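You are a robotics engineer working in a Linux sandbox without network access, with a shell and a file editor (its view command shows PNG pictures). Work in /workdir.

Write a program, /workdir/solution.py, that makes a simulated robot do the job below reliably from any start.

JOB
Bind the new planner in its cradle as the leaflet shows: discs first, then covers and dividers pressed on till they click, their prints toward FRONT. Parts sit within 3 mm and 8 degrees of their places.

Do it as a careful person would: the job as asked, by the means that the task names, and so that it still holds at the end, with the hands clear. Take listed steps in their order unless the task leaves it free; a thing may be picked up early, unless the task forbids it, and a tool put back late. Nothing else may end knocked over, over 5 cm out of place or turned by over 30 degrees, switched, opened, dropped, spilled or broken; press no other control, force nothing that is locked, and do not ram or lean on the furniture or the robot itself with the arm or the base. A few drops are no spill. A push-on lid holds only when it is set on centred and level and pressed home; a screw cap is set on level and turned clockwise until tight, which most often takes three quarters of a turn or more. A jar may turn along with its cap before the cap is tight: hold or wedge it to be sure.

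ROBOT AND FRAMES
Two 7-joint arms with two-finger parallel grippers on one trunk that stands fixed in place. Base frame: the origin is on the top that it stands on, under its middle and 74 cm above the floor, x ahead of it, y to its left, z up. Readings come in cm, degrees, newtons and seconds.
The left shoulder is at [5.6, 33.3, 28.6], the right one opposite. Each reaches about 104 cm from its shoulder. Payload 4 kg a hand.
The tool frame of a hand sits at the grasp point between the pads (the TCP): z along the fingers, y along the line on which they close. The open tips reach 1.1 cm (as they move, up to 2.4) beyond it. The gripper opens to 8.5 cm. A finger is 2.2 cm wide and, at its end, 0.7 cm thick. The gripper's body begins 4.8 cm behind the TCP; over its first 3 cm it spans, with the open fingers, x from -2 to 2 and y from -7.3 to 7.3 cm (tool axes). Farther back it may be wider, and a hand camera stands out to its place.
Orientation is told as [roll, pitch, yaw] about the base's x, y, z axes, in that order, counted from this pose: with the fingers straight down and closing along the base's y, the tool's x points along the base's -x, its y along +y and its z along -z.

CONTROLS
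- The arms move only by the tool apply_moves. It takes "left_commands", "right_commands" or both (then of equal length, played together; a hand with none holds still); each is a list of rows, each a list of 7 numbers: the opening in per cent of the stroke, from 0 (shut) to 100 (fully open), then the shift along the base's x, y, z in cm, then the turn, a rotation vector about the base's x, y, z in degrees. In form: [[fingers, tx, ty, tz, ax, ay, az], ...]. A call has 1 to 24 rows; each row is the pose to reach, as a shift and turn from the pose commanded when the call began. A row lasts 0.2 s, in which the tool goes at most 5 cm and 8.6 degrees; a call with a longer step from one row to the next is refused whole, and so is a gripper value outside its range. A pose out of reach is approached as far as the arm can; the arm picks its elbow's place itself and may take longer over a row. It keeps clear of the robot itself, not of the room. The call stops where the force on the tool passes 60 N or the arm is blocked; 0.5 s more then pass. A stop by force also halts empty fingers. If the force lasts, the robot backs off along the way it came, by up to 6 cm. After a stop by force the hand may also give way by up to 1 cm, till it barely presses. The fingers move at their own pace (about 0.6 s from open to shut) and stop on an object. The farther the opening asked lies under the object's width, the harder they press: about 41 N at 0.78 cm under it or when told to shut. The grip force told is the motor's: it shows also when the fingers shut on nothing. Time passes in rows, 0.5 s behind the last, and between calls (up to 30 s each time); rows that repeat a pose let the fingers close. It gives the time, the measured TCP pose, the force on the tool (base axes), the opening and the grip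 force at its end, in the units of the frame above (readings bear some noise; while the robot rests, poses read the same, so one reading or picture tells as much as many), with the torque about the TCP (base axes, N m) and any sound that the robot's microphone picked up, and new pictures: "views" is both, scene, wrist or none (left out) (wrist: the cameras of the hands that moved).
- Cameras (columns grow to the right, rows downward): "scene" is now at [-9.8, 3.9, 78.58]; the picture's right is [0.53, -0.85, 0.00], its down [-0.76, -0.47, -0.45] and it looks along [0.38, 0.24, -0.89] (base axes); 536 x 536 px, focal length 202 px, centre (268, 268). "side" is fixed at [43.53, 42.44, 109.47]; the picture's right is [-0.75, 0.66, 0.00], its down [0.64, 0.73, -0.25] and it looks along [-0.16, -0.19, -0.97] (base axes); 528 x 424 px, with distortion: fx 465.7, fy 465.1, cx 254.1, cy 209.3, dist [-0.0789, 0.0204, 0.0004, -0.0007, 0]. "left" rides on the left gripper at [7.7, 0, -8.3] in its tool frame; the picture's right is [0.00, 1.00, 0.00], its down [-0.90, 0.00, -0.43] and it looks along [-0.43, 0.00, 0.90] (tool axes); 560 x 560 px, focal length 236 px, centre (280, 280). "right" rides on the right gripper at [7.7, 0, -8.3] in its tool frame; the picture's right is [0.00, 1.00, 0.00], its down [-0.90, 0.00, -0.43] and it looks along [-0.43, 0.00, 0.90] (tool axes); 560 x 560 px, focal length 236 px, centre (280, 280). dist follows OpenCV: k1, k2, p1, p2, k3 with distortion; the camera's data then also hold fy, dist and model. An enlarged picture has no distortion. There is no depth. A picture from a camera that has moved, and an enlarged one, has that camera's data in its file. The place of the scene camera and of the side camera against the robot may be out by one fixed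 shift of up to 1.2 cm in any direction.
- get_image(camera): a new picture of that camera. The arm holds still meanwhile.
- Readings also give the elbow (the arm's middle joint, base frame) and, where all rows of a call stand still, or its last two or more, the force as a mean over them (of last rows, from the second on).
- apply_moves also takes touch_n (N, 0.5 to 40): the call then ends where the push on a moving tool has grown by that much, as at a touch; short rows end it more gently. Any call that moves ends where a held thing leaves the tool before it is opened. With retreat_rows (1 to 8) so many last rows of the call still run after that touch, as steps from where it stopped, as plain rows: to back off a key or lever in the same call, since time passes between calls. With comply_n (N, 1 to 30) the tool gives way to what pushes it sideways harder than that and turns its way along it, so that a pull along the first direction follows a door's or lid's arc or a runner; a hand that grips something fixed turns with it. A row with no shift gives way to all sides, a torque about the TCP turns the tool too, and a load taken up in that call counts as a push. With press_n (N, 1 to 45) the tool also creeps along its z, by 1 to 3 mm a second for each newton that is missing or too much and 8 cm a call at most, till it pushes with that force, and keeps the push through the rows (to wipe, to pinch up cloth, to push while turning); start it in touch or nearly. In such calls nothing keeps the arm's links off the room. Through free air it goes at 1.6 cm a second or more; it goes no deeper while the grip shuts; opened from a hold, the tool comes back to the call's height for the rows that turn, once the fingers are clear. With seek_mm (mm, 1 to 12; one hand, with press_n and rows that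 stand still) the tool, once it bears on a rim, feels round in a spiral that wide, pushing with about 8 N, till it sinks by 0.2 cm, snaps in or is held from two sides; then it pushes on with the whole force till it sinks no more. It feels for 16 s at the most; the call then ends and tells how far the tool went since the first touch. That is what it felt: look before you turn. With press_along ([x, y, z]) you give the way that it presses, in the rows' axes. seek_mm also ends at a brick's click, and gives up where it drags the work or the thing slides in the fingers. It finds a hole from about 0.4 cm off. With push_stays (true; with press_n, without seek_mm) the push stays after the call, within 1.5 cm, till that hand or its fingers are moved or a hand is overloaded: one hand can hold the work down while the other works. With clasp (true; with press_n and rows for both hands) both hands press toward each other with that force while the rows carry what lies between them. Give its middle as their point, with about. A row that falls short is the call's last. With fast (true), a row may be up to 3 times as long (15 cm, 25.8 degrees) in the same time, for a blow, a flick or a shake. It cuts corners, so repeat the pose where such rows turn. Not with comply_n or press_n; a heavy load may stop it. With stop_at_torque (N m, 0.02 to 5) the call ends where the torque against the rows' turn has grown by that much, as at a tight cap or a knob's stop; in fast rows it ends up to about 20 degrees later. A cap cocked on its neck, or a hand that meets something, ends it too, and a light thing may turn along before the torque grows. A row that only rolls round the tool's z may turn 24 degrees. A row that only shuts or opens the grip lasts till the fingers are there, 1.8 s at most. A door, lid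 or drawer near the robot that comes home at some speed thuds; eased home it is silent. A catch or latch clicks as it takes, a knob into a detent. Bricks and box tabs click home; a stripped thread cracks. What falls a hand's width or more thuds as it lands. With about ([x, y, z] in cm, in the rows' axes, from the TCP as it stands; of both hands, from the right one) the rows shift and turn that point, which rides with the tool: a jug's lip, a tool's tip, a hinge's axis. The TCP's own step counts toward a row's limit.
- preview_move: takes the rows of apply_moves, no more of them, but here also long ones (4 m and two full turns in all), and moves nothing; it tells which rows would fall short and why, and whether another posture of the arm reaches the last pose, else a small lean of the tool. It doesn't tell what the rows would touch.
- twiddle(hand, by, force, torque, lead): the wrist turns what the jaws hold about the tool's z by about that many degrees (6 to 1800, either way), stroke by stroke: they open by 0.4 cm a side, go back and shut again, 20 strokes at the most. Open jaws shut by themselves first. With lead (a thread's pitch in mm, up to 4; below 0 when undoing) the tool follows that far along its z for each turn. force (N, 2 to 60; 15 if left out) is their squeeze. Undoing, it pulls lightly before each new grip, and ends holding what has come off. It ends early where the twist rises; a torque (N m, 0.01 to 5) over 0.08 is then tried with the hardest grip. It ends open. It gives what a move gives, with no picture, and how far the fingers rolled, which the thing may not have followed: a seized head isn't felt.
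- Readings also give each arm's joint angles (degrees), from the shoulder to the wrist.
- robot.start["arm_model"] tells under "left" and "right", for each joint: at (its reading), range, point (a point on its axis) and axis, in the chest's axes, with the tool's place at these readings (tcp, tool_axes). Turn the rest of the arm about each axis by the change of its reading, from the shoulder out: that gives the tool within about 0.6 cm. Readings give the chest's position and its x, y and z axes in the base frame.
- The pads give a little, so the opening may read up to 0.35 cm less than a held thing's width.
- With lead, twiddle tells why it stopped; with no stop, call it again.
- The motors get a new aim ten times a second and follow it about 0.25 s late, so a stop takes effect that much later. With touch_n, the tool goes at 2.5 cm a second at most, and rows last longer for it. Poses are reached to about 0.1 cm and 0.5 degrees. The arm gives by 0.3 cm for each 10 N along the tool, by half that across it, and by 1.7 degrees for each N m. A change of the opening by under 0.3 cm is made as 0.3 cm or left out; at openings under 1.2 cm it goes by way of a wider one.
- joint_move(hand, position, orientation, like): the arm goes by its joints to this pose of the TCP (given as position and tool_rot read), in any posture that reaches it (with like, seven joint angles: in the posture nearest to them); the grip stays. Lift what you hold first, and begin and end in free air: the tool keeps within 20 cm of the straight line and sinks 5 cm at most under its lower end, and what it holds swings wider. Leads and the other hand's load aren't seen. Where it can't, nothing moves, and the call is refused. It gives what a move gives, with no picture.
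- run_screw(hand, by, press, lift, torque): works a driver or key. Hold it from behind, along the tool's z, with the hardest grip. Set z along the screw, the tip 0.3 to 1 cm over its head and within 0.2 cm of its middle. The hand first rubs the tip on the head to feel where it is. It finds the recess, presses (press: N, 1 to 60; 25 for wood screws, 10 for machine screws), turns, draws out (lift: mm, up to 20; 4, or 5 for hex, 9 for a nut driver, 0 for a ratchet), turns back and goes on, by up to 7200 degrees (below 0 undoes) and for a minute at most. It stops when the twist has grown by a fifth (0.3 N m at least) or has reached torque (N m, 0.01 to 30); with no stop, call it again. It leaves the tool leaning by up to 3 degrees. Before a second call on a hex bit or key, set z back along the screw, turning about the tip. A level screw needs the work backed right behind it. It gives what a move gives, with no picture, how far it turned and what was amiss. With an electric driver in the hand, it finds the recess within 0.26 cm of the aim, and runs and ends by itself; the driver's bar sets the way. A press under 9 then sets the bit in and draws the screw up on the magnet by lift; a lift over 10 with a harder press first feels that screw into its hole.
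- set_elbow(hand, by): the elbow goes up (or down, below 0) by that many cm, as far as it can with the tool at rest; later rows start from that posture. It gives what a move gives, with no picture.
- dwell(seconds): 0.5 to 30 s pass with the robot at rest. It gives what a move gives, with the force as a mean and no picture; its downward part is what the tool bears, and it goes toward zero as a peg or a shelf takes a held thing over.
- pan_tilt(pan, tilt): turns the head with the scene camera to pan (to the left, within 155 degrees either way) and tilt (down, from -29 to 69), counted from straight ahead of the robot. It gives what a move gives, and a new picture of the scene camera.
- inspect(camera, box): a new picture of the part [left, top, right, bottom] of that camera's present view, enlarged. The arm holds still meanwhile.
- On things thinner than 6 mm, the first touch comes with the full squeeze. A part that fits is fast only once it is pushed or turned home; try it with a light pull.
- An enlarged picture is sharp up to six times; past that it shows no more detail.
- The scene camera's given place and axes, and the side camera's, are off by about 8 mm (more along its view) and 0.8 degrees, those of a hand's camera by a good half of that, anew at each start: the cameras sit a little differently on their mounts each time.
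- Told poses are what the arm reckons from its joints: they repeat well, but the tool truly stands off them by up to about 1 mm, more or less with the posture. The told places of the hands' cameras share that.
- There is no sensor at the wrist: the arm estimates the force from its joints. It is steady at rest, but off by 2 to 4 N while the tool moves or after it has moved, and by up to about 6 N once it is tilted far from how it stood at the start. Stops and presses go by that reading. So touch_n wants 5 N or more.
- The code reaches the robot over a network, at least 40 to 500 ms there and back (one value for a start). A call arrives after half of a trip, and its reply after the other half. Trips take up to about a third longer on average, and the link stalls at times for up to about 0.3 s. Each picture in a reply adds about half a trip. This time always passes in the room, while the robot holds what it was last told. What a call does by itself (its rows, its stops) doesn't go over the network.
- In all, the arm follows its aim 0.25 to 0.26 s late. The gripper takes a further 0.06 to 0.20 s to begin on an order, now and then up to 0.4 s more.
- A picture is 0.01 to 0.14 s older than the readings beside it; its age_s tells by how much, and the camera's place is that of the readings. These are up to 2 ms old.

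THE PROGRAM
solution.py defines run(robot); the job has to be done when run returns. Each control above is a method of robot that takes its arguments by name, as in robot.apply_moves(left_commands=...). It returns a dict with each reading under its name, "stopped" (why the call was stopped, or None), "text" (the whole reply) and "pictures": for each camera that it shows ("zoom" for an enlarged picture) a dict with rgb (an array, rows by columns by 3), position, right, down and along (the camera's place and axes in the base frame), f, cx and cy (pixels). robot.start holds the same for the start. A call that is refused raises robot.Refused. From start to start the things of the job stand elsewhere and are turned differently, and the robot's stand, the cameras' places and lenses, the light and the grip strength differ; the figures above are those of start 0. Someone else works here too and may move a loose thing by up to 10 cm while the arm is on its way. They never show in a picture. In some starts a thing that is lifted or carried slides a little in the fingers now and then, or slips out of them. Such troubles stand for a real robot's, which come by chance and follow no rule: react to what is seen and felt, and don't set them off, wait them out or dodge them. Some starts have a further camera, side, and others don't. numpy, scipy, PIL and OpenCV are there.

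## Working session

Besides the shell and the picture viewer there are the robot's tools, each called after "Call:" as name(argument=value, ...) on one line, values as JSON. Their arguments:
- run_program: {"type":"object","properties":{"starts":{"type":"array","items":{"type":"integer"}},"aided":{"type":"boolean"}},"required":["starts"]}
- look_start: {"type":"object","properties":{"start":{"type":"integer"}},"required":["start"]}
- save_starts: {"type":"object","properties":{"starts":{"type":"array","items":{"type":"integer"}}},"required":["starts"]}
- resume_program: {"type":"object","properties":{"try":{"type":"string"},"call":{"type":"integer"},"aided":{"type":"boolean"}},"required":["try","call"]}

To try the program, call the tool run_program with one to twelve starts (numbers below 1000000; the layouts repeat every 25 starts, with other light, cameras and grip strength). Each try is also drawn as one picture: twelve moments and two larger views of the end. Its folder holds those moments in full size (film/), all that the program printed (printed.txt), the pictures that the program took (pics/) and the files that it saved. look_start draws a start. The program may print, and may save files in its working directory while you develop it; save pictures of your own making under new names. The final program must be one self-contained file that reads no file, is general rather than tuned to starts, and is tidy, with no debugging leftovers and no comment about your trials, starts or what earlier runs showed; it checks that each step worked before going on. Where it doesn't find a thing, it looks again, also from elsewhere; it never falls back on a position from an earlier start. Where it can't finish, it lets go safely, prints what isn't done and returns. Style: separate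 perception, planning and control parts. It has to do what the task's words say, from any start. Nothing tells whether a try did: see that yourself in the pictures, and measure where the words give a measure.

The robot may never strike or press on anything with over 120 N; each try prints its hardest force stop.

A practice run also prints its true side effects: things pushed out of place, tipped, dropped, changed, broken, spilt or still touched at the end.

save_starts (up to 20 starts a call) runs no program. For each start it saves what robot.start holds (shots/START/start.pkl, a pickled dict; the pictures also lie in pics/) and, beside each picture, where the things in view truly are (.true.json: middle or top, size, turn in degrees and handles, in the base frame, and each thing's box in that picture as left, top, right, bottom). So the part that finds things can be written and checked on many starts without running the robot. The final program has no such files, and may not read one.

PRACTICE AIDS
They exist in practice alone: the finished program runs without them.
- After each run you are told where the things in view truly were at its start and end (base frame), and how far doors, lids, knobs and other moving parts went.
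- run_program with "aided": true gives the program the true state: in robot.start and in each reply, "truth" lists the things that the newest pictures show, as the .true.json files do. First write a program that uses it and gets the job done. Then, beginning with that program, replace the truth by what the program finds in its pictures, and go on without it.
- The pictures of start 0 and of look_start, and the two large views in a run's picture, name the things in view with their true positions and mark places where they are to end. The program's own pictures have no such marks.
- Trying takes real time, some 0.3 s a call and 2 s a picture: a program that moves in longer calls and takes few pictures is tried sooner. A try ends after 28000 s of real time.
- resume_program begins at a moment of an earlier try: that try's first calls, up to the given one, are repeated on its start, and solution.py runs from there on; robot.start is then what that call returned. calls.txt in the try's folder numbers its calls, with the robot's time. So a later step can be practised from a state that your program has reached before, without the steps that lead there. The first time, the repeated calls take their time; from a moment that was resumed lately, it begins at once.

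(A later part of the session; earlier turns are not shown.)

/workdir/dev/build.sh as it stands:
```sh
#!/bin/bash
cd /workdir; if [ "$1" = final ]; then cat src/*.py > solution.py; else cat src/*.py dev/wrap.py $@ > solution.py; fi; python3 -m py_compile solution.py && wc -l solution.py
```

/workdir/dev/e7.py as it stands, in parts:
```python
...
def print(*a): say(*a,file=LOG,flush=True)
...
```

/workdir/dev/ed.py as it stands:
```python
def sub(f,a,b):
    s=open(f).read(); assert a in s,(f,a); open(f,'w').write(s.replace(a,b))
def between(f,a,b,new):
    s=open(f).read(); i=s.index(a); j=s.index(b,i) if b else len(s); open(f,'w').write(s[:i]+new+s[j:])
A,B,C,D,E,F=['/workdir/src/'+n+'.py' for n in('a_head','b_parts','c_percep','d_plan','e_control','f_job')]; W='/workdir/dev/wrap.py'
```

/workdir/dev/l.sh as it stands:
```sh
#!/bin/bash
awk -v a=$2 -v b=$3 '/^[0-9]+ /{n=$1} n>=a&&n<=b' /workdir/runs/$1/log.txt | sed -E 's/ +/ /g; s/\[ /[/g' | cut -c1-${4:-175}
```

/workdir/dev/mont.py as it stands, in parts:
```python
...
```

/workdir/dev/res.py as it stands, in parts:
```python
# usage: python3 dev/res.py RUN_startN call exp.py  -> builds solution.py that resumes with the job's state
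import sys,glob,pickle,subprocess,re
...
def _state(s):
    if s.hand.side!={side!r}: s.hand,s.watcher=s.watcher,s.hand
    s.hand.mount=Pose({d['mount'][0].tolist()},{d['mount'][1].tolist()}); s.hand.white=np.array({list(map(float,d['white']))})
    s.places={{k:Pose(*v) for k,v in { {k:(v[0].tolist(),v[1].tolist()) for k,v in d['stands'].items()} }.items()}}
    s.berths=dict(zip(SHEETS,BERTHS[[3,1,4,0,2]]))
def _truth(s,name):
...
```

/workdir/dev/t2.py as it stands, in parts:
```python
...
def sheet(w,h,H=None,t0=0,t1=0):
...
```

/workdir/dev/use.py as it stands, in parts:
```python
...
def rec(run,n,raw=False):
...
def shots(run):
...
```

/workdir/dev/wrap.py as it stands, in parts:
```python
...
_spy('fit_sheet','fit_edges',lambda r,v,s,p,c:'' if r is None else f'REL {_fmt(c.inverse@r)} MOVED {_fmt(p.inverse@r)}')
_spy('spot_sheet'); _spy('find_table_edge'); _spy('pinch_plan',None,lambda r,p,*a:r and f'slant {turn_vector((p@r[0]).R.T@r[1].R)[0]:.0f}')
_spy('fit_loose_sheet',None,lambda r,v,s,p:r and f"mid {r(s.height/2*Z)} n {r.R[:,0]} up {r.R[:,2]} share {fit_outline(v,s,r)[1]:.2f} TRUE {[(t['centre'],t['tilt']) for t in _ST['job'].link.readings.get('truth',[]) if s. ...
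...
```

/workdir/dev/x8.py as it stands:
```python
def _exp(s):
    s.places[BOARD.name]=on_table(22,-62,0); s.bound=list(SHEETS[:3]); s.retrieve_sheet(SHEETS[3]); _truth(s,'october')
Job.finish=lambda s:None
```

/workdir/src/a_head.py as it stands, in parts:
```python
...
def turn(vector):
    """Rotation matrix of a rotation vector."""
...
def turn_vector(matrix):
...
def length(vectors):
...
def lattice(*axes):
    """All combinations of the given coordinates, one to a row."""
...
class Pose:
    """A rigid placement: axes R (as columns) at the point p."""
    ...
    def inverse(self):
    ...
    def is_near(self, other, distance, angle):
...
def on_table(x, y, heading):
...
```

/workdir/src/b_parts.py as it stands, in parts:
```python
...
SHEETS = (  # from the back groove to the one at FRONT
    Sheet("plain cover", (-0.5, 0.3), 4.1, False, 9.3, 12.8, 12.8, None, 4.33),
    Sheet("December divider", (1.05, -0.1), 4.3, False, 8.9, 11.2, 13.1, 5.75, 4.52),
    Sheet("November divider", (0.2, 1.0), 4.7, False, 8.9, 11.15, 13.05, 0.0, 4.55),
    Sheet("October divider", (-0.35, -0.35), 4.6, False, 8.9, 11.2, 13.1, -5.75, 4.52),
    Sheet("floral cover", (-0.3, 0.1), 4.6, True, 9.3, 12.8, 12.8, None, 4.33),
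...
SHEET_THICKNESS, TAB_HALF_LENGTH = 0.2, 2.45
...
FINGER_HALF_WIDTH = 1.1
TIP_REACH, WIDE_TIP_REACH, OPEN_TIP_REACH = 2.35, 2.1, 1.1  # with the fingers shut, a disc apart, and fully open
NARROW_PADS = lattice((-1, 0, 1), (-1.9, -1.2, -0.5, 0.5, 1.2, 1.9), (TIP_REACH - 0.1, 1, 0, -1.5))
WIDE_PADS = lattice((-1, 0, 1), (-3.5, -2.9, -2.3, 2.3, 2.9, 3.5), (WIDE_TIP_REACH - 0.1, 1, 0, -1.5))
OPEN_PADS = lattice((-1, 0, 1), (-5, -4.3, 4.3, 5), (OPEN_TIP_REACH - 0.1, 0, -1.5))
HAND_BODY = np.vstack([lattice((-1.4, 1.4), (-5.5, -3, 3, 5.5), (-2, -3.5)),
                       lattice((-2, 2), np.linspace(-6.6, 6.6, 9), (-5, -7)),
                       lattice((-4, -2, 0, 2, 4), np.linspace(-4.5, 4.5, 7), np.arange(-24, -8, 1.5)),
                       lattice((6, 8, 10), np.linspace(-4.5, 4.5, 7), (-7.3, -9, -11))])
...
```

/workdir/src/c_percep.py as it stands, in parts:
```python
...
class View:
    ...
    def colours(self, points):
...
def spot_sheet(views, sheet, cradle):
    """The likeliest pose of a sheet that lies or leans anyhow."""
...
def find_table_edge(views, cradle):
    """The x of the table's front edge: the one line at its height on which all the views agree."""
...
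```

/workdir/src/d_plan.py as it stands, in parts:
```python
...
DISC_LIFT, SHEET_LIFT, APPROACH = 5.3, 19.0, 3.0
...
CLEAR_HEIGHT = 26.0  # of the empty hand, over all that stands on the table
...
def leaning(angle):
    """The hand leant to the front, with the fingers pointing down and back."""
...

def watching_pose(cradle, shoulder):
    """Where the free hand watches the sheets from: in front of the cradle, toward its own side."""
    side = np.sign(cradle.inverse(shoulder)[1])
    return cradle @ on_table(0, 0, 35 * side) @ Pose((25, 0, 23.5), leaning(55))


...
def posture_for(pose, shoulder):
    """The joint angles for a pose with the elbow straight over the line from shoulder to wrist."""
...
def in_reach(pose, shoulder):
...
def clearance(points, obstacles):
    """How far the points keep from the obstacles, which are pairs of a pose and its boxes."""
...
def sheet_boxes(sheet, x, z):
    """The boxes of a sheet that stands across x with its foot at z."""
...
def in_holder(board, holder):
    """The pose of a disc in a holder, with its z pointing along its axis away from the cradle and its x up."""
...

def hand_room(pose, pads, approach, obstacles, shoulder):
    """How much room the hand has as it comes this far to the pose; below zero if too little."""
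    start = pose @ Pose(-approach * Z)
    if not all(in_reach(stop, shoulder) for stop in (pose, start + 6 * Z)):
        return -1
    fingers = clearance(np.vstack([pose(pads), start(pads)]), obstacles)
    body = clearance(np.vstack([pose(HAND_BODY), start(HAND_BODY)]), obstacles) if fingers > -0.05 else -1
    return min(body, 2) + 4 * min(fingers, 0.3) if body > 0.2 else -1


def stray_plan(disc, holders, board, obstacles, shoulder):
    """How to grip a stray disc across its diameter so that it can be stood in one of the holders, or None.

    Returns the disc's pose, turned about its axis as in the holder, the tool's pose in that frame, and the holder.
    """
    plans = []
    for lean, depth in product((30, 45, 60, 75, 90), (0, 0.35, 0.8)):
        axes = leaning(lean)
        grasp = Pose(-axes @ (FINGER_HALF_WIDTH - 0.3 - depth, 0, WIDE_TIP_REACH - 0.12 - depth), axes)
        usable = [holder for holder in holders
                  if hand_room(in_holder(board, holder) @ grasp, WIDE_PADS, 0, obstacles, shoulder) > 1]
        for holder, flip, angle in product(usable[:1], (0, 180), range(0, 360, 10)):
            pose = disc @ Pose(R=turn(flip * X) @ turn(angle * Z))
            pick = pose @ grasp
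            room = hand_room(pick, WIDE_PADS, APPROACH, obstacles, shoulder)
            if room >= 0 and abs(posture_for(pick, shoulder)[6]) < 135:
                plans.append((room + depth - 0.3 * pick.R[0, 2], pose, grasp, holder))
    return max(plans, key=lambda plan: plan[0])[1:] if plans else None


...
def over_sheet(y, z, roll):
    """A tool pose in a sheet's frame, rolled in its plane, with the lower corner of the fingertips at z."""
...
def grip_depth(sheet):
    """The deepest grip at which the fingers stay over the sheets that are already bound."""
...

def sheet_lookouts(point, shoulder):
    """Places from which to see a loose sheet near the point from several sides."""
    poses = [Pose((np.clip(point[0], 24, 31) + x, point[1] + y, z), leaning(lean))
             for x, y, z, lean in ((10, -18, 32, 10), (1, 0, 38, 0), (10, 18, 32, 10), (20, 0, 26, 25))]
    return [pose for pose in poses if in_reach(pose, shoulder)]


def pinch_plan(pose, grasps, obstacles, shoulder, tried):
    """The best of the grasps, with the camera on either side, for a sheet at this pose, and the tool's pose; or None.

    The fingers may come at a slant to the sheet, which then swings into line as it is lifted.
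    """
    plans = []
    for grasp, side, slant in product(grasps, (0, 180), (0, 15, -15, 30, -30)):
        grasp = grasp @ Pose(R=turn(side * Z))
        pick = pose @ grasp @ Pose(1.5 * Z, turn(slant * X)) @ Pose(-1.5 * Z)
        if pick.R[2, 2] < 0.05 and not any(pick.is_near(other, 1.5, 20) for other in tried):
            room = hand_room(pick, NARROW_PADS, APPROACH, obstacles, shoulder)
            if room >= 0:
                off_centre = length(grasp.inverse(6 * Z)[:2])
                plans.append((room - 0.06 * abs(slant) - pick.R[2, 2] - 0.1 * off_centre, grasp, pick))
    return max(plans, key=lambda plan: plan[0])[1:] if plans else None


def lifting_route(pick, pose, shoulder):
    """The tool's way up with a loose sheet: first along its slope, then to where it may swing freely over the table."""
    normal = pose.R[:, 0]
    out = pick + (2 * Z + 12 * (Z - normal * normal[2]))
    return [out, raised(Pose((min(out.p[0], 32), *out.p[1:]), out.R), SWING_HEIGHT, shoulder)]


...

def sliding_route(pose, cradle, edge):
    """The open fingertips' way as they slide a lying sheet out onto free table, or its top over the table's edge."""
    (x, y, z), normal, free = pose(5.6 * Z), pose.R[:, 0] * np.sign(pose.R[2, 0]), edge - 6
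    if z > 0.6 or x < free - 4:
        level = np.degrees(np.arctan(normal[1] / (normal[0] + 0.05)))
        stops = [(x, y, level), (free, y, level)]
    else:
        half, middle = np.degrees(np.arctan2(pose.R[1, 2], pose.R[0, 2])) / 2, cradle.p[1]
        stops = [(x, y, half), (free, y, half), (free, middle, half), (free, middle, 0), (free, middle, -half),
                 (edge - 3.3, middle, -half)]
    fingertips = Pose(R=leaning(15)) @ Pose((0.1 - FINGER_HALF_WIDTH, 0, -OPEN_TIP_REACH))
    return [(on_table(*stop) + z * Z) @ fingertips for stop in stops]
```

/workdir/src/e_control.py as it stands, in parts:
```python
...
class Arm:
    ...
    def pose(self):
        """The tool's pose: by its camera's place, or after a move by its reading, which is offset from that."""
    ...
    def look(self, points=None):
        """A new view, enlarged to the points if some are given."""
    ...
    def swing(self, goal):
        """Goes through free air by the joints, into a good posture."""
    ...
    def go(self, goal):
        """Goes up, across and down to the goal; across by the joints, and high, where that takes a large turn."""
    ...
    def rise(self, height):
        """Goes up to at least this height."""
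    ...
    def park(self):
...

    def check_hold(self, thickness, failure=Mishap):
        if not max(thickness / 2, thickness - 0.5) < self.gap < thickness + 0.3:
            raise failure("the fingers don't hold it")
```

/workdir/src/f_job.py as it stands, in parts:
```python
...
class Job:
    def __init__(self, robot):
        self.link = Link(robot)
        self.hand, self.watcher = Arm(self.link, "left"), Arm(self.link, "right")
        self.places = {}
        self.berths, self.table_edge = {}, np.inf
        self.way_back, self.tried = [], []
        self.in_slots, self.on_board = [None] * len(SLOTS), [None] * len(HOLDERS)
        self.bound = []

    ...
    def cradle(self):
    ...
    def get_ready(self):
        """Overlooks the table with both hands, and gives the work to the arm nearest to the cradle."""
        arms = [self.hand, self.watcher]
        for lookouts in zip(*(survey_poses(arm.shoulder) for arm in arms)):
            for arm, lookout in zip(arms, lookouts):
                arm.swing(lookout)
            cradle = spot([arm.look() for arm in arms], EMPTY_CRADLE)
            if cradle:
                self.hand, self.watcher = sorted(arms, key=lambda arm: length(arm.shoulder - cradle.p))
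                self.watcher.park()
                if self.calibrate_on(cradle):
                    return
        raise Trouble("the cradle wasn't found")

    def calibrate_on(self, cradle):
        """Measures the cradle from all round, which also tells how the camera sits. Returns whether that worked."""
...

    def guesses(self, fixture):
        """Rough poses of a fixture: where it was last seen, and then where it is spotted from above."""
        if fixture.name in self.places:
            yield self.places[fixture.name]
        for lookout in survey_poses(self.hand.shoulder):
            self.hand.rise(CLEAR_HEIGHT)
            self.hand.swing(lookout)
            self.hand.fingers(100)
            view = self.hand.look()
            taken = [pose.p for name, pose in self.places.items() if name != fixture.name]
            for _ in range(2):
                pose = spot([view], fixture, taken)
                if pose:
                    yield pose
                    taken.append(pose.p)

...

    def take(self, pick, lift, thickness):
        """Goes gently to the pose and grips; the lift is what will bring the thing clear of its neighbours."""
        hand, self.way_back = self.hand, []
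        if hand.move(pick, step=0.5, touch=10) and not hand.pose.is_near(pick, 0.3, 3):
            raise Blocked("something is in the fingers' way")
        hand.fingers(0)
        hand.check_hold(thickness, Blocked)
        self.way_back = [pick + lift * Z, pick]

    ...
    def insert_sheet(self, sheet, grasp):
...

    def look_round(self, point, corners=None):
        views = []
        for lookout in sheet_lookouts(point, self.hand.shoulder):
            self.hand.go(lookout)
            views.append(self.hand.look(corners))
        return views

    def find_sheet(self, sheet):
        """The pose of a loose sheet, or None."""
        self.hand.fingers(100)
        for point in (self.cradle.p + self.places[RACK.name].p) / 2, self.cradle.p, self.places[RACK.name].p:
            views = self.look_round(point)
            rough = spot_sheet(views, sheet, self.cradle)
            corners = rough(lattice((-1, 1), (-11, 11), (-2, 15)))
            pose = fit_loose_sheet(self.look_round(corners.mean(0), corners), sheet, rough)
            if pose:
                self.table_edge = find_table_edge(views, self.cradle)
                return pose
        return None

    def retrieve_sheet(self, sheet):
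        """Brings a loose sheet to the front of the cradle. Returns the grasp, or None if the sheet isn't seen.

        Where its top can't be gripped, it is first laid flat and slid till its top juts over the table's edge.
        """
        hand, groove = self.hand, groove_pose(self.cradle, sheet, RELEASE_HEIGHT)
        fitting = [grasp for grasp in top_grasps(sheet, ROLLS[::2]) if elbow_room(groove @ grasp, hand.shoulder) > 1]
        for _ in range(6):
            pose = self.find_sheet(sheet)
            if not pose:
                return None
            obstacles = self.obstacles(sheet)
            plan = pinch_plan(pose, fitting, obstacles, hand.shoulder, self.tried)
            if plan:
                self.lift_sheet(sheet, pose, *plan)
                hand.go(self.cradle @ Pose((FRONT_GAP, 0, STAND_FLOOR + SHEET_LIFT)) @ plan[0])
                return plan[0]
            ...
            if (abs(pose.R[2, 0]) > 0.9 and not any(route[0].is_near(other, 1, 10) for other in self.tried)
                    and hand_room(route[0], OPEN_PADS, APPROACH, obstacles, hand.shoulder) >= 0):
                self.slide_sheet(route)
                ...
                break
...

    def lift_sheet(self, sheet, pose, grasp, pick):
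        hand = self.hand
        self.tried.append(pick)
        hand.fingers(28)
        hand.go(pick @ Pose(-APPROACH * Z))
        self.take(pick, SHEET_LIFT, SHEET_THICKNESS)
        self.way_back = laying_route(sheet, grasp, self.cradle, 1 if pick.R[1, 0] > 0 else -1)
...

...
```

```bash
cd /workdir && dev/l.sh $(ls runs | tail -1) 27 200 230 | grep -v "look_round"
```

```text
 * fit_loose_sheet <[23.33 -26.57 0.12] [-2.8 90.18 2.83]> mid [29.86 -26.16 0.09] n [-0. 0. -1.] up [1. 0.06 -0. ] share 0.91 TRUE [([29.8, -26.1, 0.1], 90)]
 * find_table_edge 42.12 
 * pinch_plan None None
28 slide_sheet r 204.2 [28.31, -26.2, 26.03] [-0.2, -14.8, 179.6] F [-0.5, -1.1, 0.8] gap 8.51 q [-11 5 -25 113 -2 77 -14]
29 slide_sheet r 206.2 [28.28, -26.18, 2.81] [-0.1, -14.9, 179.7] F [-1.6, -0.3, 1.9] gap 8.51 q [-1 36 -18 132 14 29 -28]
30 slide_sheet r 208.9 [28.28, -26.18, 1.56] [0.0, -14.8, 179.7] F [0.1, -0.2, 2.9] gap 8.51 q [0 38 -16 132 14 26 -29] STOP row 10 (right hand): the force on the tool change
31 slide_sheet r 212.5 [35.28, -26.11, 1.52] [0.1, -15.0, 179.7] F [-4.8, 0.1, 13.7] gap 8.55 q [-2 42 -17 119 14 36 -25]
32 slide_sheet r 214.2 [35.4, -26.23, 6.12] [0.0, -15.0, 179.6] F [-1.0, -0.1, 0.8] gap 8.51 q [-4 35 -19 118 11 44 -23]
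33 find_sheet r 215.2 [35.39, -26.22, 6.07] [0.0, -15.0, 179.6] F [-1.0, -0.1, 0.9] gap 8.51 q [-4 35 -19 118 11 44 -23]
 * spot_sheet <[30.25 -26.5 0.14] [-3.11 89.94 2.44]> 
 * fit_loose_sheet <[30.28 -26.53 0.13] [-3.08 89.66 2.64]> mid [36.82 -26.12 0.17] n [0.01 -0. -1. ] up [1. 0.06 0.01] share 0.87 TRUE [([36.7, -26.0, 0.1], 90)]
 * find_table_edge 42.12 
 * pinch_plan None None
58 slide_sheet r 246.5 [35.17, -26.23, 26.03] [0.0, -15.2, -177.9] F [-0.4, 0.1, 0.2] gap 8.51 q [-36 26 -66 101 17 82 -33]
59 slide_sheet r 248.6 [35.27, -26.16, 2.94] [-0.1, -15.1, -178.4] F [-0.4, -2.0, 1.6] gap 8.51 q [-20 48 -45 118 39 47 -49]
60 slide_sheet r 251.2 [35.26, -26.07, 1.55] [0.0, -15.0, -178.4] F [-1.3, -1.7, 3.6] gap 8.51 q [-19 50 -44 119 41 46 -51] STOP row 10 (right hand): the force on the tool change
61 slide_sheet r 256.0 [37.96, -31.95, 1.45] [-0.3, -14.7, 178.5] F [-5.4, 0.6, 13.6] gap 8.59 q [-27 50 -42 115 40 48 -42]
62 slide_sheet r 257.7 [38.05, -31.95, 6.04] [-0.3, -14.6, 178.4] F [-1.8, -0.8, -0.9] gap 8.51 q [-30 45 -46 114 35 54 -38]
63 find_sheet r 258.7 [38.03, -31.95, 6.01] [-0.3, -14.7, 178.4] F [-1.7, -0.7, -0.9] gap 8.51 q [-30 45 -46 114 35 54 -38]
 * spot_sheet <[32.98 -32.18 0.17] [-1.78 89.58 1.78]> 
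 * fit_loose_sheet <[32.99 -32.16 0.17] [-1.85 89.6 1.78]> mid [39.54 -31.9 0.21] n [0.01 -0. -1. ] up [1. 0.04 0.01] share 0.91 TRUE [([39.5, -31.8, 0.1], 90)]
 * find_table_edge 44.22 
 * pinch_plan None None
88 slide_sheet r 290.0 [37.98, -31.92, 26.07] [-0.1, -14.8, -178.9] F [0.1, -2.5, 0.8] gap 8.51 q [-141 -24 -123 98 -15 84 23]
89 slide_sheet r 292.1 [37.95, -31.88, 2.97] [0.3, -15.0, -178.9] F [-3.2, -1.9, 0.7] gap 8.51 q [-152 -46 -137 115 -36 51 39]
90 slide_sheet r 294.7 [38.0, -31.88, 1.61] [0.2, -14.9, -178.8] F [-2.3, -1.1, 1.8] gap 8.51 q [-153 -48 -138 115 -38 49 40] STOP row 10 (right hand): the force on the tool change
91 slide_sheet r 297.4 [39.97, -32.03, 1.52] [-0.2, -15.0, 178.9] F [-6.0, 1.2, 12.5] gap 8.55 q [-154 -50 -137 111 -38 52 38]
92 slide_sheet r 299.0 [40.15, -31.92, 6.08] [-0.3, -15.0, 179.0] F [-0.7, -1.2, -1.0] gap 8.51 q [-151 -45 -133 110 -34 58 36]
93 find_sheet r 300.0 [40.14, -31.95, 6.03] [-0.2, -15.0, 179.0] F [-0.7, -1.2, -1.0] gap 8.51 q [-151 -45 -133 110 -34 58 36]
 * spot_sheet <[34.99 -32.11 0.16] [-0.51 89.57 0.35]> 
 * fit_loose_sheet <[34.99 -32.12 0.11] [-0.53 89.75 0.37]> mid [41.54 -32.06 0.14] n [0. -0. -1.] up [1. 0.01 0. ] share 0.82 TRUE [([41.5, -31.9, 0.1], 90)]
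 * find_table_edge 49.02 
 * pinch_plan None None
118 slide_sheet r 331.2 [39.95, -32.03, 26.02] [0.0, -14.6, -179.7] F [-0.7, -1.7, 0.7] gap 8.51 q [-148 -24 -131 95 -14 84 20]
119 slide_sheet r 333.2 [39.95, -32.01, 2.87] [0.0, -15.0, -179.7] F [-0.2, 0.0, 1.1] gap 8.51 q [-157 -46 -142 111 -31 51 33]
120 slide_sheet r 335.8 [40.05, -32.05, 1.6] [0.1, -14.9, -179.6] F [-1.4, -1.3, 2.3] gap 8.51 q [-155 -48 -140 111 -35 50 36] STOP row 10 (right hand): the force on the tool change
121 slide_sheet r 339.3 [44.59, -31.96, 0.08] [0.1, -14.9, 179.4] F [-2.2, 1.3, 1.2] gap 8.51 q [-157 -54 -140 102 -36 55 34] heard: thud
122 slide_sheet r 340.9 [44.68, -31.91, 5.14] [0.1, -14.7, 179.4] F [-0.9, -0.6, 1.1] gap 8.51 q [-154 -48 -136 101 -33 61 32] heard: thud
123 find_sheet r 341.9 [44.65, -31.93, 5.09] [0.1, -14.8, 179.4] F [-0.9, -0.7, 1.1] gap 8.51 q [-154 -48 -137 101 -33 61 32]
 * spot_sheet <[-9.55 -20.51 6.16] [-67.11 28.81 -118.74]> 
 * fit_loose_sheet None None
 * spot_sheet <[51.82 -24.69 8.76] [57.65 -71.97 -104.07]> 
 * fit_loose_sheet None None
 * spot_sheet <[51.92 0.04 9.76] [-78.92 -39.29 49.07]> 
 * fit_loose_sheet None None
 TRUTH [([34.5, 7.2, -73.9], -74.0, 90)]
END [None, None, None, None, None, None, None] ['plain cover', 'December divider', 'November divider'] 420.7
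```

```bash
cd /workdir && cat > /tmp/t.py <<'EOF'
exec(open('/workdir/dev/use.py').read())
run='028_start115'
ns=[n for n,_,w,_ in shots(run) if w=='look_round']
for k in (0,16):
    V=[rec(run,n) for n in ns[k:k+4]]; cradle=V[0].cradle
    places = cradle.p[0] + np.arange(10, 35, 0.1)
    ground = lattice(places, cradle.p[1] + np.arange(-25, 26), 0).reshape(len(places), -1, 3)
    shades = np.log([view.colours(ground) + 6 for view in V])
    P=np.median(length(shades[:, 6:] - shades[:, :-6]), 2); print(places[3:-3][98:220:10]); print(P[:,98:220:10])
cv2.imwrite('/tmp/a.png',np.hstack([cv2.resize(v.rgb[...,::-1].clip(0,255).astype(np.uint8),(330,330),interpolation=cv2.INTER_AREA) for v in V]))
EOF
python3 /tmp/t.py
```

```text
[38.12 39.12 40.12 41.12 42.12 43.12 44.12 45.12 46.12 47.12 48.12 49.12 50.12]
[[0.01 0.01 0.01 0.01 1.19 0.05 0.09 0.06 0.1  0.14 0.14 0.2  0.07]
 [0.01 0.01 0.01 0.01 1.01 0.05 0.54 0.07 0.04 0.04 0.07 0.12 0.07]
 [0.01 0.01 0.01 0.03 1.31 0.06 0.1  0.05 0.02 0.19 0.17 0.51 0.1 ]
 [0.01 0.01 0.01 0.01 1.68 0.91 0.27 0.2  0.16 0.23 0.09 0.12 0.19]]
[38.12 39.12 40.12 41.12 42.12 43.12 44.12 45.12 46.12 47.12 48.12 49.12 50.12]
[[0.01 0.02 0.02 0.01 1.14 0.05 0.21 0.05 0.1  0.13 0.17 0.34 0.08]
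 [0.01 0.01 0.01 0.01 0.85 0.04 0.33 0.06 0.04 0.05 0.06 0.42 0.05]
 [0.01 0.01 0.01 0.03 0.03 0.02 0.8  0.1  0.04 0.08 0.14 0.32 0.1 ]
 [0.01 0.01 0.01 0.01 1.7  0.27 0.43 0.1  0.19 0.11 0.16 0.12 0.15]]
```

View /tmp/a.png

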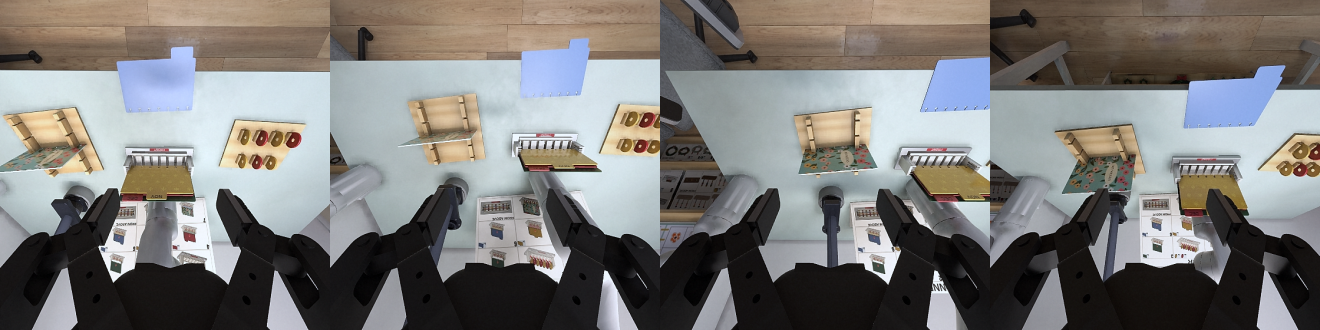

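```bash
cd /workdir && python3 - <<'EOF'
exec(open('dev/ed.py').read())
between(C,'    ground = lattice(places, cradle.p[1]',None,'''    strip = lattice(places, np.arange(-22, 23), 0).reshape(len(places), -1, 3)
    shades = np.log([view.colours(strip + view.pose.p * Y) + 6 for view in views])
    return places[np.median(length(shades[:, 6:] - shades[:, :-6]), 2).min(0).argmax() + 3]


''')
sub(F,'''                self.table_edge = find_table_edge(views, self.cradle)
''','')
sub(F,'''            views = self.look_round(point)
            rough = spot_sheet(views, sheet, self.cradle)''','''            rough = spot_sheet(self.look_round(point), sheet, self.cradle)''')
sub(F,'''                if self.calibrate_on(cradle):
''','''                if self.calibrate_on(cradle):
                    self.table_edge = find_table_edge(self.look_round(self.cradle.p), self.cradle)
''')
between(F,'    def look_round','    def find_sheet','')
sub(F,'    def guesses','''    def look_round(self, point, corners=None):
        """Views of the place round a point from several sides, enlarged to the corners if some are given."""
        views = []
        self.hand.rise(CLEAR_HEIGHT)
        for lookout in lookouts_round(point, self.hand.shoulder):
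            self.hand.swing(lookout)
            views.append(self.hand.look(corners))
        return views

    def guesses''')
sub(D,'''def sheet_lookouts(point, shoulder):
    """Places from which to see a loose sheet near the point from several sides."""''','def lookouts_round(point, shoulder):')
s=open(D).read(); i=s.index('def lookouts_round'); j=s.index('def pinch_plan'); blk=s[i:j]; s=s[:i]+s[j:]; s=s.replace('def watching_pose',blk+'def watching_pose'); open(D,'w').write(s)
sub(F,'self.berths, self.table_edge = {}, np.inf','self.berths, self.table_edge = {}, None')
sub('dev/res.py','    s.berths=','    s.table_edge=42.1; s.berths=')
EOF
python3 dev/res.py 028_start115 63 dev/x8.py; head -c 600 runs/028_start115/calls.txt; wc -l runs/028_start115/calls.txt
```

```text
1594 solution.py
1 0.1 s get_image
2 0.3 s get_image
3 8.1 s joint_move
4 14.3 s joint_move
5 14.4 s get_image
6 14.6 s get_image
7 18.5 s joint_move
8 23.6 s joint_move
9 23.8 s inspect
10 33.6 s joint_move
11 33.8 s inspect
12 39.2 s joint_move
13 39.3 s inspect
14 39.5 s inspect
15 42.0 s apply_moves
16 45.6 s joint_move
17 46.4 s apply_moves
18 47.9 s joint_move
19 48.9 s apply_moves
20 49.0 s get_image
21 52.0 s apply_moves
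22 53.0 s apply_moves
23 53.1 s inspect
24 56.6 s apply_moves
25 56.7 s inspect
26 59.0 s apply_moves
27 60.5 s apply_moves
28 64.1 s apply_moves
29 68.9 s apply_moves
30 69.0 s inspec275 runs/028_start115/calls.txt
```

Call:
resume_program(try="023_start115", call=85, aided=true)

```text
start 115: the program ran to its end; ended at 319 s after 93 calls; force stops 0; side effects: pl oct on the floor; picture: runs/029_start115/film.png
truly, at the start (base frame, cm): binding cradle middle [18.0, -32.0, 3.6], turned 90.0 degrees; gold binding disc middle [26.9, -56.1, 3.0], turned 177.0 degrees; red binding disc middle [26.2, -69.6, 3.0], turned 177.0 degrees; gold binding disc middle [18.8, -57.9, 3.0], turned 177.0 degrees; red binding disc middle [18.5, -62.4, 3.0], turned 177.0 degrees; gold binding disc middle [26.4, -65.1, 3.0], turned 177.0 degrees; red binding disc middle [26.6, -60.6, 3.0], turned 177.0 degrees; gold binding disc middle [18.3, -66.9, 3.0], turned 177.0 degrees; plain cover middle [26.7, -0.2, 7.2], turned 96.0 degrees; december divider middle [18.4, -1.1, 7.4], turned 96.0 degrees; november divider middle [30.5, 0.2, 7.3], turned 96.0 degrees; october divider middle [13.8, -1.6, 7.4], turned 96.0 degrees; floral cover middle [22.5, -0.7, 7.2], turned 96.0 degrees; disc board middle [22.4, -62.6, 1.0], turned 87.0 degrees
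truly, at the end (base frame, cm): binding cradle middle [18.0, -32.0, 3.6], turned 90.0 degrees; gold binding disc middle [26.9, -56.1, 3.0], turned 177.0 degrees; red binding disc middle [26.2, -69.6, 3.0], turned 177.0 degrees; gold binding disc middle [18.8, -57.9, 3.0], turned 177.0 degrees; red binding disc middle [18.5, -62.4, 3.0], turned 177.0 degrees; gold binding disc middle [26.4, -65.1, 3.0], turned 177.0 degrees; red binding disc middle [26.6, -60.6, 3.0], turned 177.0 degrees; gold binding disc middle [18.3, -66.9, 3.0], turned 177.0 degrees; plain cover middle [16.8, -32.0, 10.8], turned 90.0 degrees; december divider middle [17.4, -32.0, 11.2], turned 90.0 degrees; november divider middle [18.0, -32.0, 11.2], turned 90.0 degrees; october divider middle [50.7, -46.8, -73.9], turned -57.0 degrees; floral cover middle [22.6, -0.7, 7.2], turned 96.0 degrees; disc board middle [22.4, -62.6, 1.0], turned 87.0 degrees; cover rack middle [22.4, -0.7, 1.7], turned 96.0 degrees; open planner middle [12.0, -32.0, -28.3], turned 90.0 degrees
Stopped, since the fingers don't hold it. Not done: gold disc 1, red disc 2, gold disc 3, red disc 4, gold disc 5, red disc 6, gold disc 7, October divider, floral cover.
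```

```bash
cd /workdir && dev/l.sh $(ls runs | tail -1) 45 200 230 | grep -v "look_round\|slide_sheet\|spot_sheet"
```

```text
48 find_sheet r 246.0 [37.97, -31.88, 5.96] [0.1, -14.9, 178.1] F [-0.9, -1.4, -0.6] gap 8.51 q [2 35 1 115 -1 45 -2]
 * fit_loose_sheet <[32.99 -31.93 0.17] [-1.25 89.54 1.28]> mid [39.54 -31.75 0.22] n [0.01 0. -1. ] up [1. 0.03 0.01] share 0.88 TRUE [([39.4, -31.6, 0.1], 90)]
 * pinch_plan None None
71 find_sheet r 283.2 [37.98, -31.94, 6.02] [-0.3, -14.8, 179.4] F [-1.4, 0.4, -1.5] gap 8.51 q [1 35 0 115 -1 45 -1]
 * fit_loose_sheet <[32.97 -31.97 0.15] [-0.78 89.46 0.86]> mid [39.51 -31.85 0.21] n [0.01 0. -1. ] up [1. 0.02 0.01] share 0.90 TRUE [([39.4, -31.7, 0.1], 90)]
 * pinch_plan None None
 * pinch_plan (<[0. -5.07 11.21] [-104.09 -104.09 -37.89]> <[44.1 -36.71 1. ] [-110.83 -53.18 29.98]>) slant -30
89 lift_sheet r 309.4 [51.01, -31.89, 26.05] [0.1, -24.9, -180.0] F [-1.0, 1.1, 1.0] gap 2.36 q [1 40 1 62 -1 103 -1]
90 lift_sheet J r 313.7 [46.09, -38.37, 26.14] [-29.6, 0.1, -128.9] F [-0.6, -2.9, 1.9] gap 2.36 q [-17 35 -1 73 -11 99 68]
91 lift_sheet r 315.7 [46.18, -38.3, 2.39] [-60.0, 0.6, -128.9] F [-3.3, -1.2, 0.5] gap 2.36 q [-22 77 -4 54 -14 107 74]
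92 take r 317.6 [44.15, -36.65, 1.06] [-59.4, 0.5, -128.9] F [-2.3, -3.2, 0.1] gap 2.36 q [-21 75 -3 62 -15 100 75] heard: thud
93 take r 319.0 [44.25, -36.71, 1.23] [-59.4, 0.5, -128.9] F [-0.5, -2.8, 3.8] gap 0.0 q [-21 75 -3 61 -15 101 75]
 !! Blocked the fingers don't hold it ['lift_sheet', 'take', 'check_hold']
END [None, None, None, None, None, None, None] ['plain cover', 'December divider', 'November divider'] 319.0
```

```bash
cd /workdir && cat > /tmp/t.py <<'EOF'
exec(open('/workdir/dev/use.py').read())
sh=np.array([5.6,-33.3,28.6]); sheet=SHEETS[3]
for yaw in (0,20,35,50):
  pose=on_table(39.5,-32,yaw)@Pose(0.1*Z,turn(90*Y))@Pose(-6.55*Z)
  for roll in (0,24,-24):
    out=[]
    for slant in (30,-30,15,-15,40,-40):
        g=over_sheet(sheet.tab,sheet.height-grip_depth(sheet),roll); pick=pose@g@Pose(1.5*Z,turn(slant*X))@Pose(-1.5*Z)
        if pick.R[2,2]<0: out.append((abs(slant),[posture_for(p,sh)[[3,5]].round().astype(int).tolist() for p in (pick,pick@Pose(-3*Z),pick@Pose(-3*Z)+6*Z)]))
    print(yaw,roll,out)
EOF
python3 /tmp/t.py
```

```text
0 0 [(30, [[42, 116], [29, 124], [33, 127]]), (15, [[0, 149], [0, 150], [0, 155]]), (40, [[57, 100], [49, 107], [50, 111]])]
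0 24 [(30, [[43, 115], [31, 123], [35, 125]]), (15, [[1, 147], [0, 149], [0, 153]]), (40, [[57, 100], [50, 106], [51, 110]])]
0 -24 [(30, [[49, 109], [40, 116], [43, 119]]), (15, [[24, 132], [0, 146], [13, 143]]), (40, [[62, 96], [55, 101], [56, 106]])]
20 0 [(30, [[41, 115], [29, 123], [33, 126]]), (15, [[0, 147], [0, 148], [0, 152]]), (40, [[56, 100], [48, 106], [49, 111]])]
20 24 [(30, [[31, 122], [11, 135], [19, 135]]), (15, [[0, 150], [0, 151], [0, 155]]), (40, [[49, 105], [41, 112], [42, 116]])]
20 -24 [(30, [[56, 103], [48, 108], [51, 112]]), (15, [[36, 122], [22, 130], [31, 130]]), (40, [[67, 90], [61, 95], [62, 100]])]
35 0 [(30, [[46, 110], [36, 117], [39, 120]]), (15, [[18, 134], [0, 144], [0, 148]]), (40, [[59, 96], [53, 102], [53, 107]])]
35 24 [(30, [[30, 123], [6, 138], [16, 136]]), (15, [[0, 149], [0, 150], [0, 154]]), (40, [[48, 105], [39, 112], [40, 117]])]
35 -24 [(30, [[64, 95], [58, 100], [61, 104]]), (15, [[49, 112], [40, 118], [46, 119]]), (40, [[73, 84], [69, 89], [70, 93]])]
50 0 [(30, [[55, 103], [47, 109], [50, 112]]), (15, [[35, 122], [20, 131], [30, 130]]), (40, [[66, 91], [60, 96], [61, 100]])]
50 24 [(30, [[35, 118], [19, 129], [25, 130]]), (15, [[0, 147], [0, 148], [0, 152]]), (40, [[51, 103], [43, 109], [44, 113]])]
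50 -24 [(30, [[74, 87], [70, 91], [72, 95]]), (15, [[62, 102], [56, 107], [61, 108]]), (40, [[82, 76], [79, 81], [79, 85]])]
```

```bash
cd /workdir && python3 - <<'EOF'
exec(open('dev/ed.py').read())
between(D,'def hand_room','def stray_plan','''def hand_room(poses, pads, obstacles, shoulder):
    """How much room the hand has at these poses; below zero if too little."""
    if not in_reach(poses[0], shoulder):
        return -1
    fingers = clearance(np.vstack([pose(pads) for pose in poses]), obstacles)
    body = clearance(np.vstack([pose(HAND_BODY) for pose in poses]), obstacles) if fingers > -0.05 else -1
    return min(body, 2) + 4 * min(fingers, 0.3) if body > 0.2 else -1


''')
sub(D,'hand_room(in_holder(board, holder) @ grasp, WIDE_PADS, 0, obstacles','hand_room([in_holder(board, holder) @ grasp], WIDE_PADS, obstacles')
sub(D,'''            pick = pose @ grasp
            room = hand_room(pick, WIDE_PADS, APPROACH, obstacles, shoulder)
            if room >= 0 and abs(''','''            pick, start = pose @ grasp, pose @ grasp @ Pose(-APPROACH * Z)
            room = hand_room([pick, start], WIDE_PADS, obstacles, shoulder)
            if room >= 0 and in_reach(start + 6 * Z, shoulder) and abs(''')
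between(D,'def pinch_plan','def lifting_route','''def pinch_plan(sheet, pose, grasps, obstacles, shoulder, tried):
    """How to take a loose sheet by one of the grasps, with the camera on either side; or None.

    Returns the grasp, and where the tool starts and shuts. The fingers may stand at a slant to the sheet,
    which then swings into line as it is lifted.
    """
    plans, with_sheet = [], obstacles + [(pose, sheet_boxes(sheet, 0, 0))]
    for grasp, side, slant in product(grasps, (0, 180), (0, 15, -15, 30, -30)):
        grasp = grasp @ Pose(R=turn(side * Z))
        pick = pose @ grasp @ Pose(1.5 * Z, turn(slant * X)) @ Pose(-1.5 * Z)
        start = pick + -4.5 * (pose @ grasp).R[:, 2]
        if pick.R[2, 2] < 0.05 and not any(pick.is_near(other, 1.5, 20) for other in tried):
            room = min(hand_room([pick], NARROW_PADS, obstacles, shoulder),
                       hand_room([start + z * Z for z in (0, 3, 6, 10)], NARROW_PADS, with_sheet, shoulder))
            off_centre = length(grasp.inverse(6 * Z)[:2])
            if room >= 0:
                plans.append((room - 0.06 * abs(slant) - pick.R[2, 2] - 0.1 * off_centre, grasp, start, pick))
    return max(plans, key=lambda plan: plan[0])[1:] if plans else None


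''')
between(D,'def sliding_route',None,'''def sliding_route(sheet, pose, cradle, edge):
    """The open fingertips' way as they slide a lying sheet out onto free table or, from there, to the table's edge.

    At the edge, its top juts out askew, since the wrist can't bend far enough to take it from straight ahead.
    """
    (x, y, z), normal, free = pose(5.6 * Z), pose.R[:, 0] * np.sign(pose.R[2, 0]), edge - 6
    if z > 0.6 or x < free - 4:
        level = np.degrees(np.arctan(normal[1] / (normal[0] + 0.05)))
        stops = [(x, y, level), (free, y, level)]
    else:
        heading, middle = np.degrees(np.arctan2(pose.R[1, 2], pose.R[0, 2])), cradle.p[1]
        askew = np.copysign(45, sheet.tab * pose.R[2, 0] if sheet.tab else heading)
        half = ((heading - askew + 180) % 360 - 180) / 2
        stops = [(x, y, half), (free, y, half), (free, middle, half), (free, middle, 0), (free, middle, -half),
                 (edge - 3, middle, -half)]
    fingertips = Pose(R=leaning(15)) @ Pose((0.1 - FINGER_HALF_WIDTH, 0, -OPEN_TIP_REACH))
    return [(on_table(*stop) + z * Z) @ fingertips for stop in stops]


''')
sub(F,'sliding_route(pose,','sliding_route(sheet, pose,'); sub(F,'pinch_plan(pose,','pinch_plan(sheet, pose,')
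sub(F,'hand_room(route[0], OPEN_PADS, APPROACH, obstacles','hand_room(route[:1], OPEN_PADS, obstacles')
sub(F,'grasp, pick):\n        hand = self.hand\n        self.tried','grasp, start, pick):\n        hand = self.hand\n        self.tried')
sub(F,'''        hand.go(pick @ Pose(-APPROACH * Z))
        self.take(pick, SHEET''','''        hand.go(start)
        self.take(pick, SHEET''')
sub(F,'        for _ in range(6):\n            pose = self.find_sheet','        self.watcher.park()\n        for _ in range(6):\n            pose = self.find_sheet')
sub(W,"lambda r,p,*a:r and f'slant {turn_vector((p@r[0]).R.T@r[1].R)[0]:.0f}'","lambda r,s,p,*a:r and f'slant {turn_vector((p@r[0]).R.T@r[1].R)[0]:.0f}'")
sub('dev/x8.py',"s.retrieve_sheet(SHEETS[3]);","s.insert_sheet(SHEETS[3],s.retrieve_sheet(SHEETS[3]));")
EOF
python3 dev/res.py 028_start115 63 dev/x8.py
```

```text
1602 solution.py
```

Call:
resume_program(try="023_start115", call=85, aided=true)

```text
start 115: the program ran to its end; ended at 289 s after 72 calls; force stops 0; side effects: pl oct is still touched; picture: runs/030_start115/film.png
truly, at the start (base frame, cm): binding cradle middle [18.0, -32.0, 3.6], turned 90.0 degrees; gold binding disc middle [26.9, -56.1, 3.0], turned 177.0 degrees; red binding disc middle [26.2, -69.6, 3.0], turned 177.0 degrees; gold binding disc middle [18.8, -57.9, 3.0], turned 177.0 degrees; red binding disc middle [18.5, -62.4, 3.0], turned 177.0 degrees; gold binding disc middle [26.4, -65.1, 3.0], turned 177.0 degrees; red binding disc middle [26.6, -60.6, 3.0], turned 177.0 degrees; gold binding disc middle [18.3, -66.9, 3.0], turned 177.0 degrees; plain cover middle [26.7, -0.2, 7.2], turned 96.0 degrees; december divider middle [18.4, -1.1, 7.4], turned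 96.0 degrees; november divider middle [30.5, 0.2, 7.3], turned 96.0 degrees; october divider middle [13.8, -1.6, 7.4], turned 96.0 degrees; floral cover middle [22.5, -0.7, 7.2], turned 96.0 degrees; disc board middle [22.4, -62.6, 1.0], turned 87.0 degrees
truly, at the end (base frame, cm): binding cradle middle [18.0, -32.0, 3.6], turned 90.0 degrees; gold binding disc middle [26.9, -56.1, 3.0], turned 177.0 degrees; red binding disc middle [26.2, -69.6, 3.0], turned 177.0 degrees; gold binding disc middle [18.8, -57.9, 3.0], turned 177.0 degrees; red binding disc middle [18.5, -62.4, 3.0], turned 177.0 degrees; gold binding disc middle [26.4, -65.1, 3.0], turned 177.0 degrees; red binding disc middle [26.6, -60.6, 3.0], turned 177.0 degrees; gold binding disc middle [18.3, -66.9, 3.0], turned 177.0 degrees; plain cover middle [16.8, -32.0, 10.8], turned 90.0 degrees; december divider middle [17.4, -32.0, 11.2], turned 90.0 degrees; november divider middle [18.0, -32.0, 11.2], turned 90.0 degrees; october divider middle [39.4, -31.1, 0.3], turned 135.0 degrees; floral cover middle [22.6, -0.7, 7.2], turned 96.0 degrees; cover rack middle [22.4, -0.7, 1.7], turned 96.0 degrees; disc board middle [22.4, -62.6, 1.0], turned 87.0 degrees
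Stopped, since the fingers don't hold it. Not done: gold disc 1, red disc 2, gold disc 3, red disc 4, gold disc 5, red disc 6, gold disc 7, October divider, floral cover.
```

```bash
cd /workdir && dev/l.sh $(ls runs | tail -1) 45 200 200 | grep -v "look_round\|spot_sheet\|register\|inspect\|name_sheet"
```

```text
45 slide_sheet r 239.1 [35.25, -25.85, 2.98] [0.1, -14.9, 159.1] F [-1.5, -0.5, 2.4] gap 8.51 q [7 37 1 121 -13 36 -16]
46 slide_sheet r 241.8 [35.28, -25.92, 1.58] [0.0, -14.8, 159.1] F [-2.1, -0.9, 2.5] gap 8.51 q [7 39 0 122 -13 33 -16] STOP row 10 (right hand): the force on the tool change
47 slide_sheet r 247.2 [37.36, -32.14, 1.48] [-0.2, -15.1, -159.1] F [-5.9, -0.4, 15.2] gap 8.59 q [4 41 -2 118 8 37 9]
48 slide_sheet r 248.3 [38.25, -32.1, 1.48] [-0.3, -15.0, -159.0] F [-4.9, 1.3, 12.5] gap 8.59 q [4 41 -2 116 8 38 9]
49 slide_sheet r 249.9 [38.36, -32.12, 6.12] [0.0, -15.0, -159.2] F [-0.6, -0.8, 1.8] gap 8.51 q [4 35 -2 115 7 45 10]
50 find_sheet r 250.9 [38.35, -32.12, 6.07] [0.0, -15.0, -159.2] F [-0.8, -0.8, 1.8] gap 8.51 q [4 35 -2 114 7 45 10]
 * fit_loose_sheet <[34.88 -35.78 0.13] [-35.07 84.79 34.87]> mid [39.53 -31.16 0.15] n [0. -0. -1.] up [0.71 0.7 0. ] share 0.88 TRUE [([39.5, -31.1, 0.1], 90)]
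 * pinch_plan (<[0. -5.5 13.68] [124.19 124.19 -6.51]> <[51.19 -26.72 0.94] [-47.6 -133.09 76.78]> <[48.34 -30.21 0.93] [-47.6 -133.09 76.78]>) slant -30
68 lift_sheet r 276.3 [50.99, -31.2, 26.01] [0.2, -25.1, 179.9] F [-1.9, -1.4, 0.8] gap 2.36 q [2 40 1 61 -1 103 -1]
69 lift_sheet J r 283.3 [51.19, -26.66, 26.01] [-29.8, -0.1, -39.5] F [-1.3, 0.0, 1.7] gap 2.36 q [17 41 -3 63 17 102 121]
70 lift_sheet r 285.3 [51.2, -26.79, 0.89] [-60.2, -0.1, -39.3] F [0.6, 1.3, 5.2] gap 2.36 q [24 83 4 41 23 111 115]
71 take r 287.8 [48.46, -30.12, 0.95] [-59.6, -0.2, -38.8] F [1.6, 2.8, 2.4] gap 2.36 q [23 77 3 57 23 101 113]
72 take r 289.2 [48.46, -30.09, 1.16] [-60.6, -0.5, -38.9] F [0.4, 2.4, 5.6] gap 1.03 q [23 77 4 56 24 102 113]
 !! Blocked the fingers don't hold it ['lift_sheet', 'take', 'check_hold']
END [None, None, None, None, None, None, None] ['plain cover', 'December divider', 'November divider'] 289.2
```

```bash
cd /workdir && python3 - <<'EOF'
exec(open('dev/ed.py').read())
sub(E,'''    def check_hold(self, thickness, failure=Mishap):
        if not max(thickness / 2, thickness - 0.5) < self.gap < thickness + 0.3:''','''    def check_hold(self, thickness, slack=0.3, failure=Mishap):
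        if not max(thickness / 2, thickness - 0.5) < self.gap < thickness + slack:''')
sub(F,'def take(self, pick, lift, thickness):','def take(self, pick, lift, thickness, slack=0.3):')
sub(F,'hand.check_hold(thickness, Blocked)','hand.check_hold(thickness, slack, Blocked)')
sub(F,'''        hand.go(start)
        self.take(pick, SHEET_LIFT, SHEET_THICKNESS)''','''        hand.go(start)
        self.take(pick, SHEET_LIFT, SHEET_THICKNESS, slack=2)''')
sub(D,'''            off_centre = length(grasp.inverse(6 * Z)[:2])
            if room >= 0:
                plans.append((room - 0.06 * abs(slant) - pick.R[2, 2] - 0.1 * off_centre, grasp, start, pick))''','''            if room >= 0:
                strain = 0.1 * length(grasp.inverse(6 * Z)[:2]) + 0.05 * max(posture_for(start, shoulder)[5], 95)
                plans.append((room - strain - 0.06 * abs(slant) - pick.R[2, 2], grasp, start, pick))''')
EOF
python3 dev/res.py 028_start115 63 dev/x8.py
```

```text
1602 solution.py
```

Call:
resume_program(try="030_start115", call=135, aided=true)

```text
start 115: the program ran to its end; ended at 318 s after 40 calls; force stops 0; side effects: none; picture: runs/031_start115/film.png
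truly, at the start (base frame, cm): binding cradle middle [18.0, -32.0, 3.6], turned 90.0 degrees; gold binding disc middle [26.9, -56.1, 3.0], turned 177.0 degrees; red binding disc middle [26.2, -69.6, 3.0], turned 177.0 degrees; gold binding disc middle [18.8, -57.9, 3.0], turned 177.0 degrees; red binding disc middle [18.5, -62.4, 3.0], turned 177.0 degrees; gold binding disc middle [26.4, -65.1, 3.0], turned 177.0 degrees; red binding disc middle [26.6, -60.6, 3.0], turned 177.0 degrees; gold binding disc middle [18.3, -66.9, 3.0], turned 177.0 degrees; plain cover middle [26.7, -0.2, 7.2], turned 96.0 degrees; december divider middle [18.4, -1.1, 7.4], turned 96.0 degrees; november divider middle [30.5, 0.2, 7.3], turned 96.0 degrees; october divider middle [13.8, -1.6, 7.4], turned 96.0 degrees; floral cover middle [22.5, -0.7, 7.2], turned 96.0 degrees; disc board middle [22.4, -62.6, 1.0], turned 87.0 degrees
truly, at the end (base frame, cm): binding cradle middle [18.0, -32.0, 3.6], turned 90.0 degrees; gold binding disc middle [26.9, -56.1, 3.0], turned 177.0 degrees; red binding disc middle [26.2, -69.6, 3.0], turned 177.0 degrees; gold binding disc middle [18.8, -57.9, 3.0], turned 177.0 degrees; red binding disc middle [18.5, -62.4, 3.0], turned 177.0 degrees; gold binding disc middle [26.4, -65.1, 3.0], turned 177.0 degrees; red binding disc middle [26.6, -60.6, 3.0], turned 177.0 degrees; gold binding disc middle [18.3, -66.9, 3.0], turned 177.0 degrees; plain cover middle [16.8, -32.0, 10.8], turned 90.0 degrees; december divider middle [17.4, -32.0, 11.2], turned 90.0 degrees; november divider middle [18.0, -32.0, 11.2], turned 90.0 degrees; october divider middle [18.6, -32.0, 11.2], turned 90.0 degrees; floral cover middle [22.6, -0.7, 7.2], turned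 96.0 degrees; cover rack middle [22.4, -0.7, 1.7], turned 96.0 degrees; disc board middle [22.4, -62.6, 1.0], turned 87.0 degrees; binding leaflet middle [-12.3, -30.0, 13.3], turned 95.0 degrees
```

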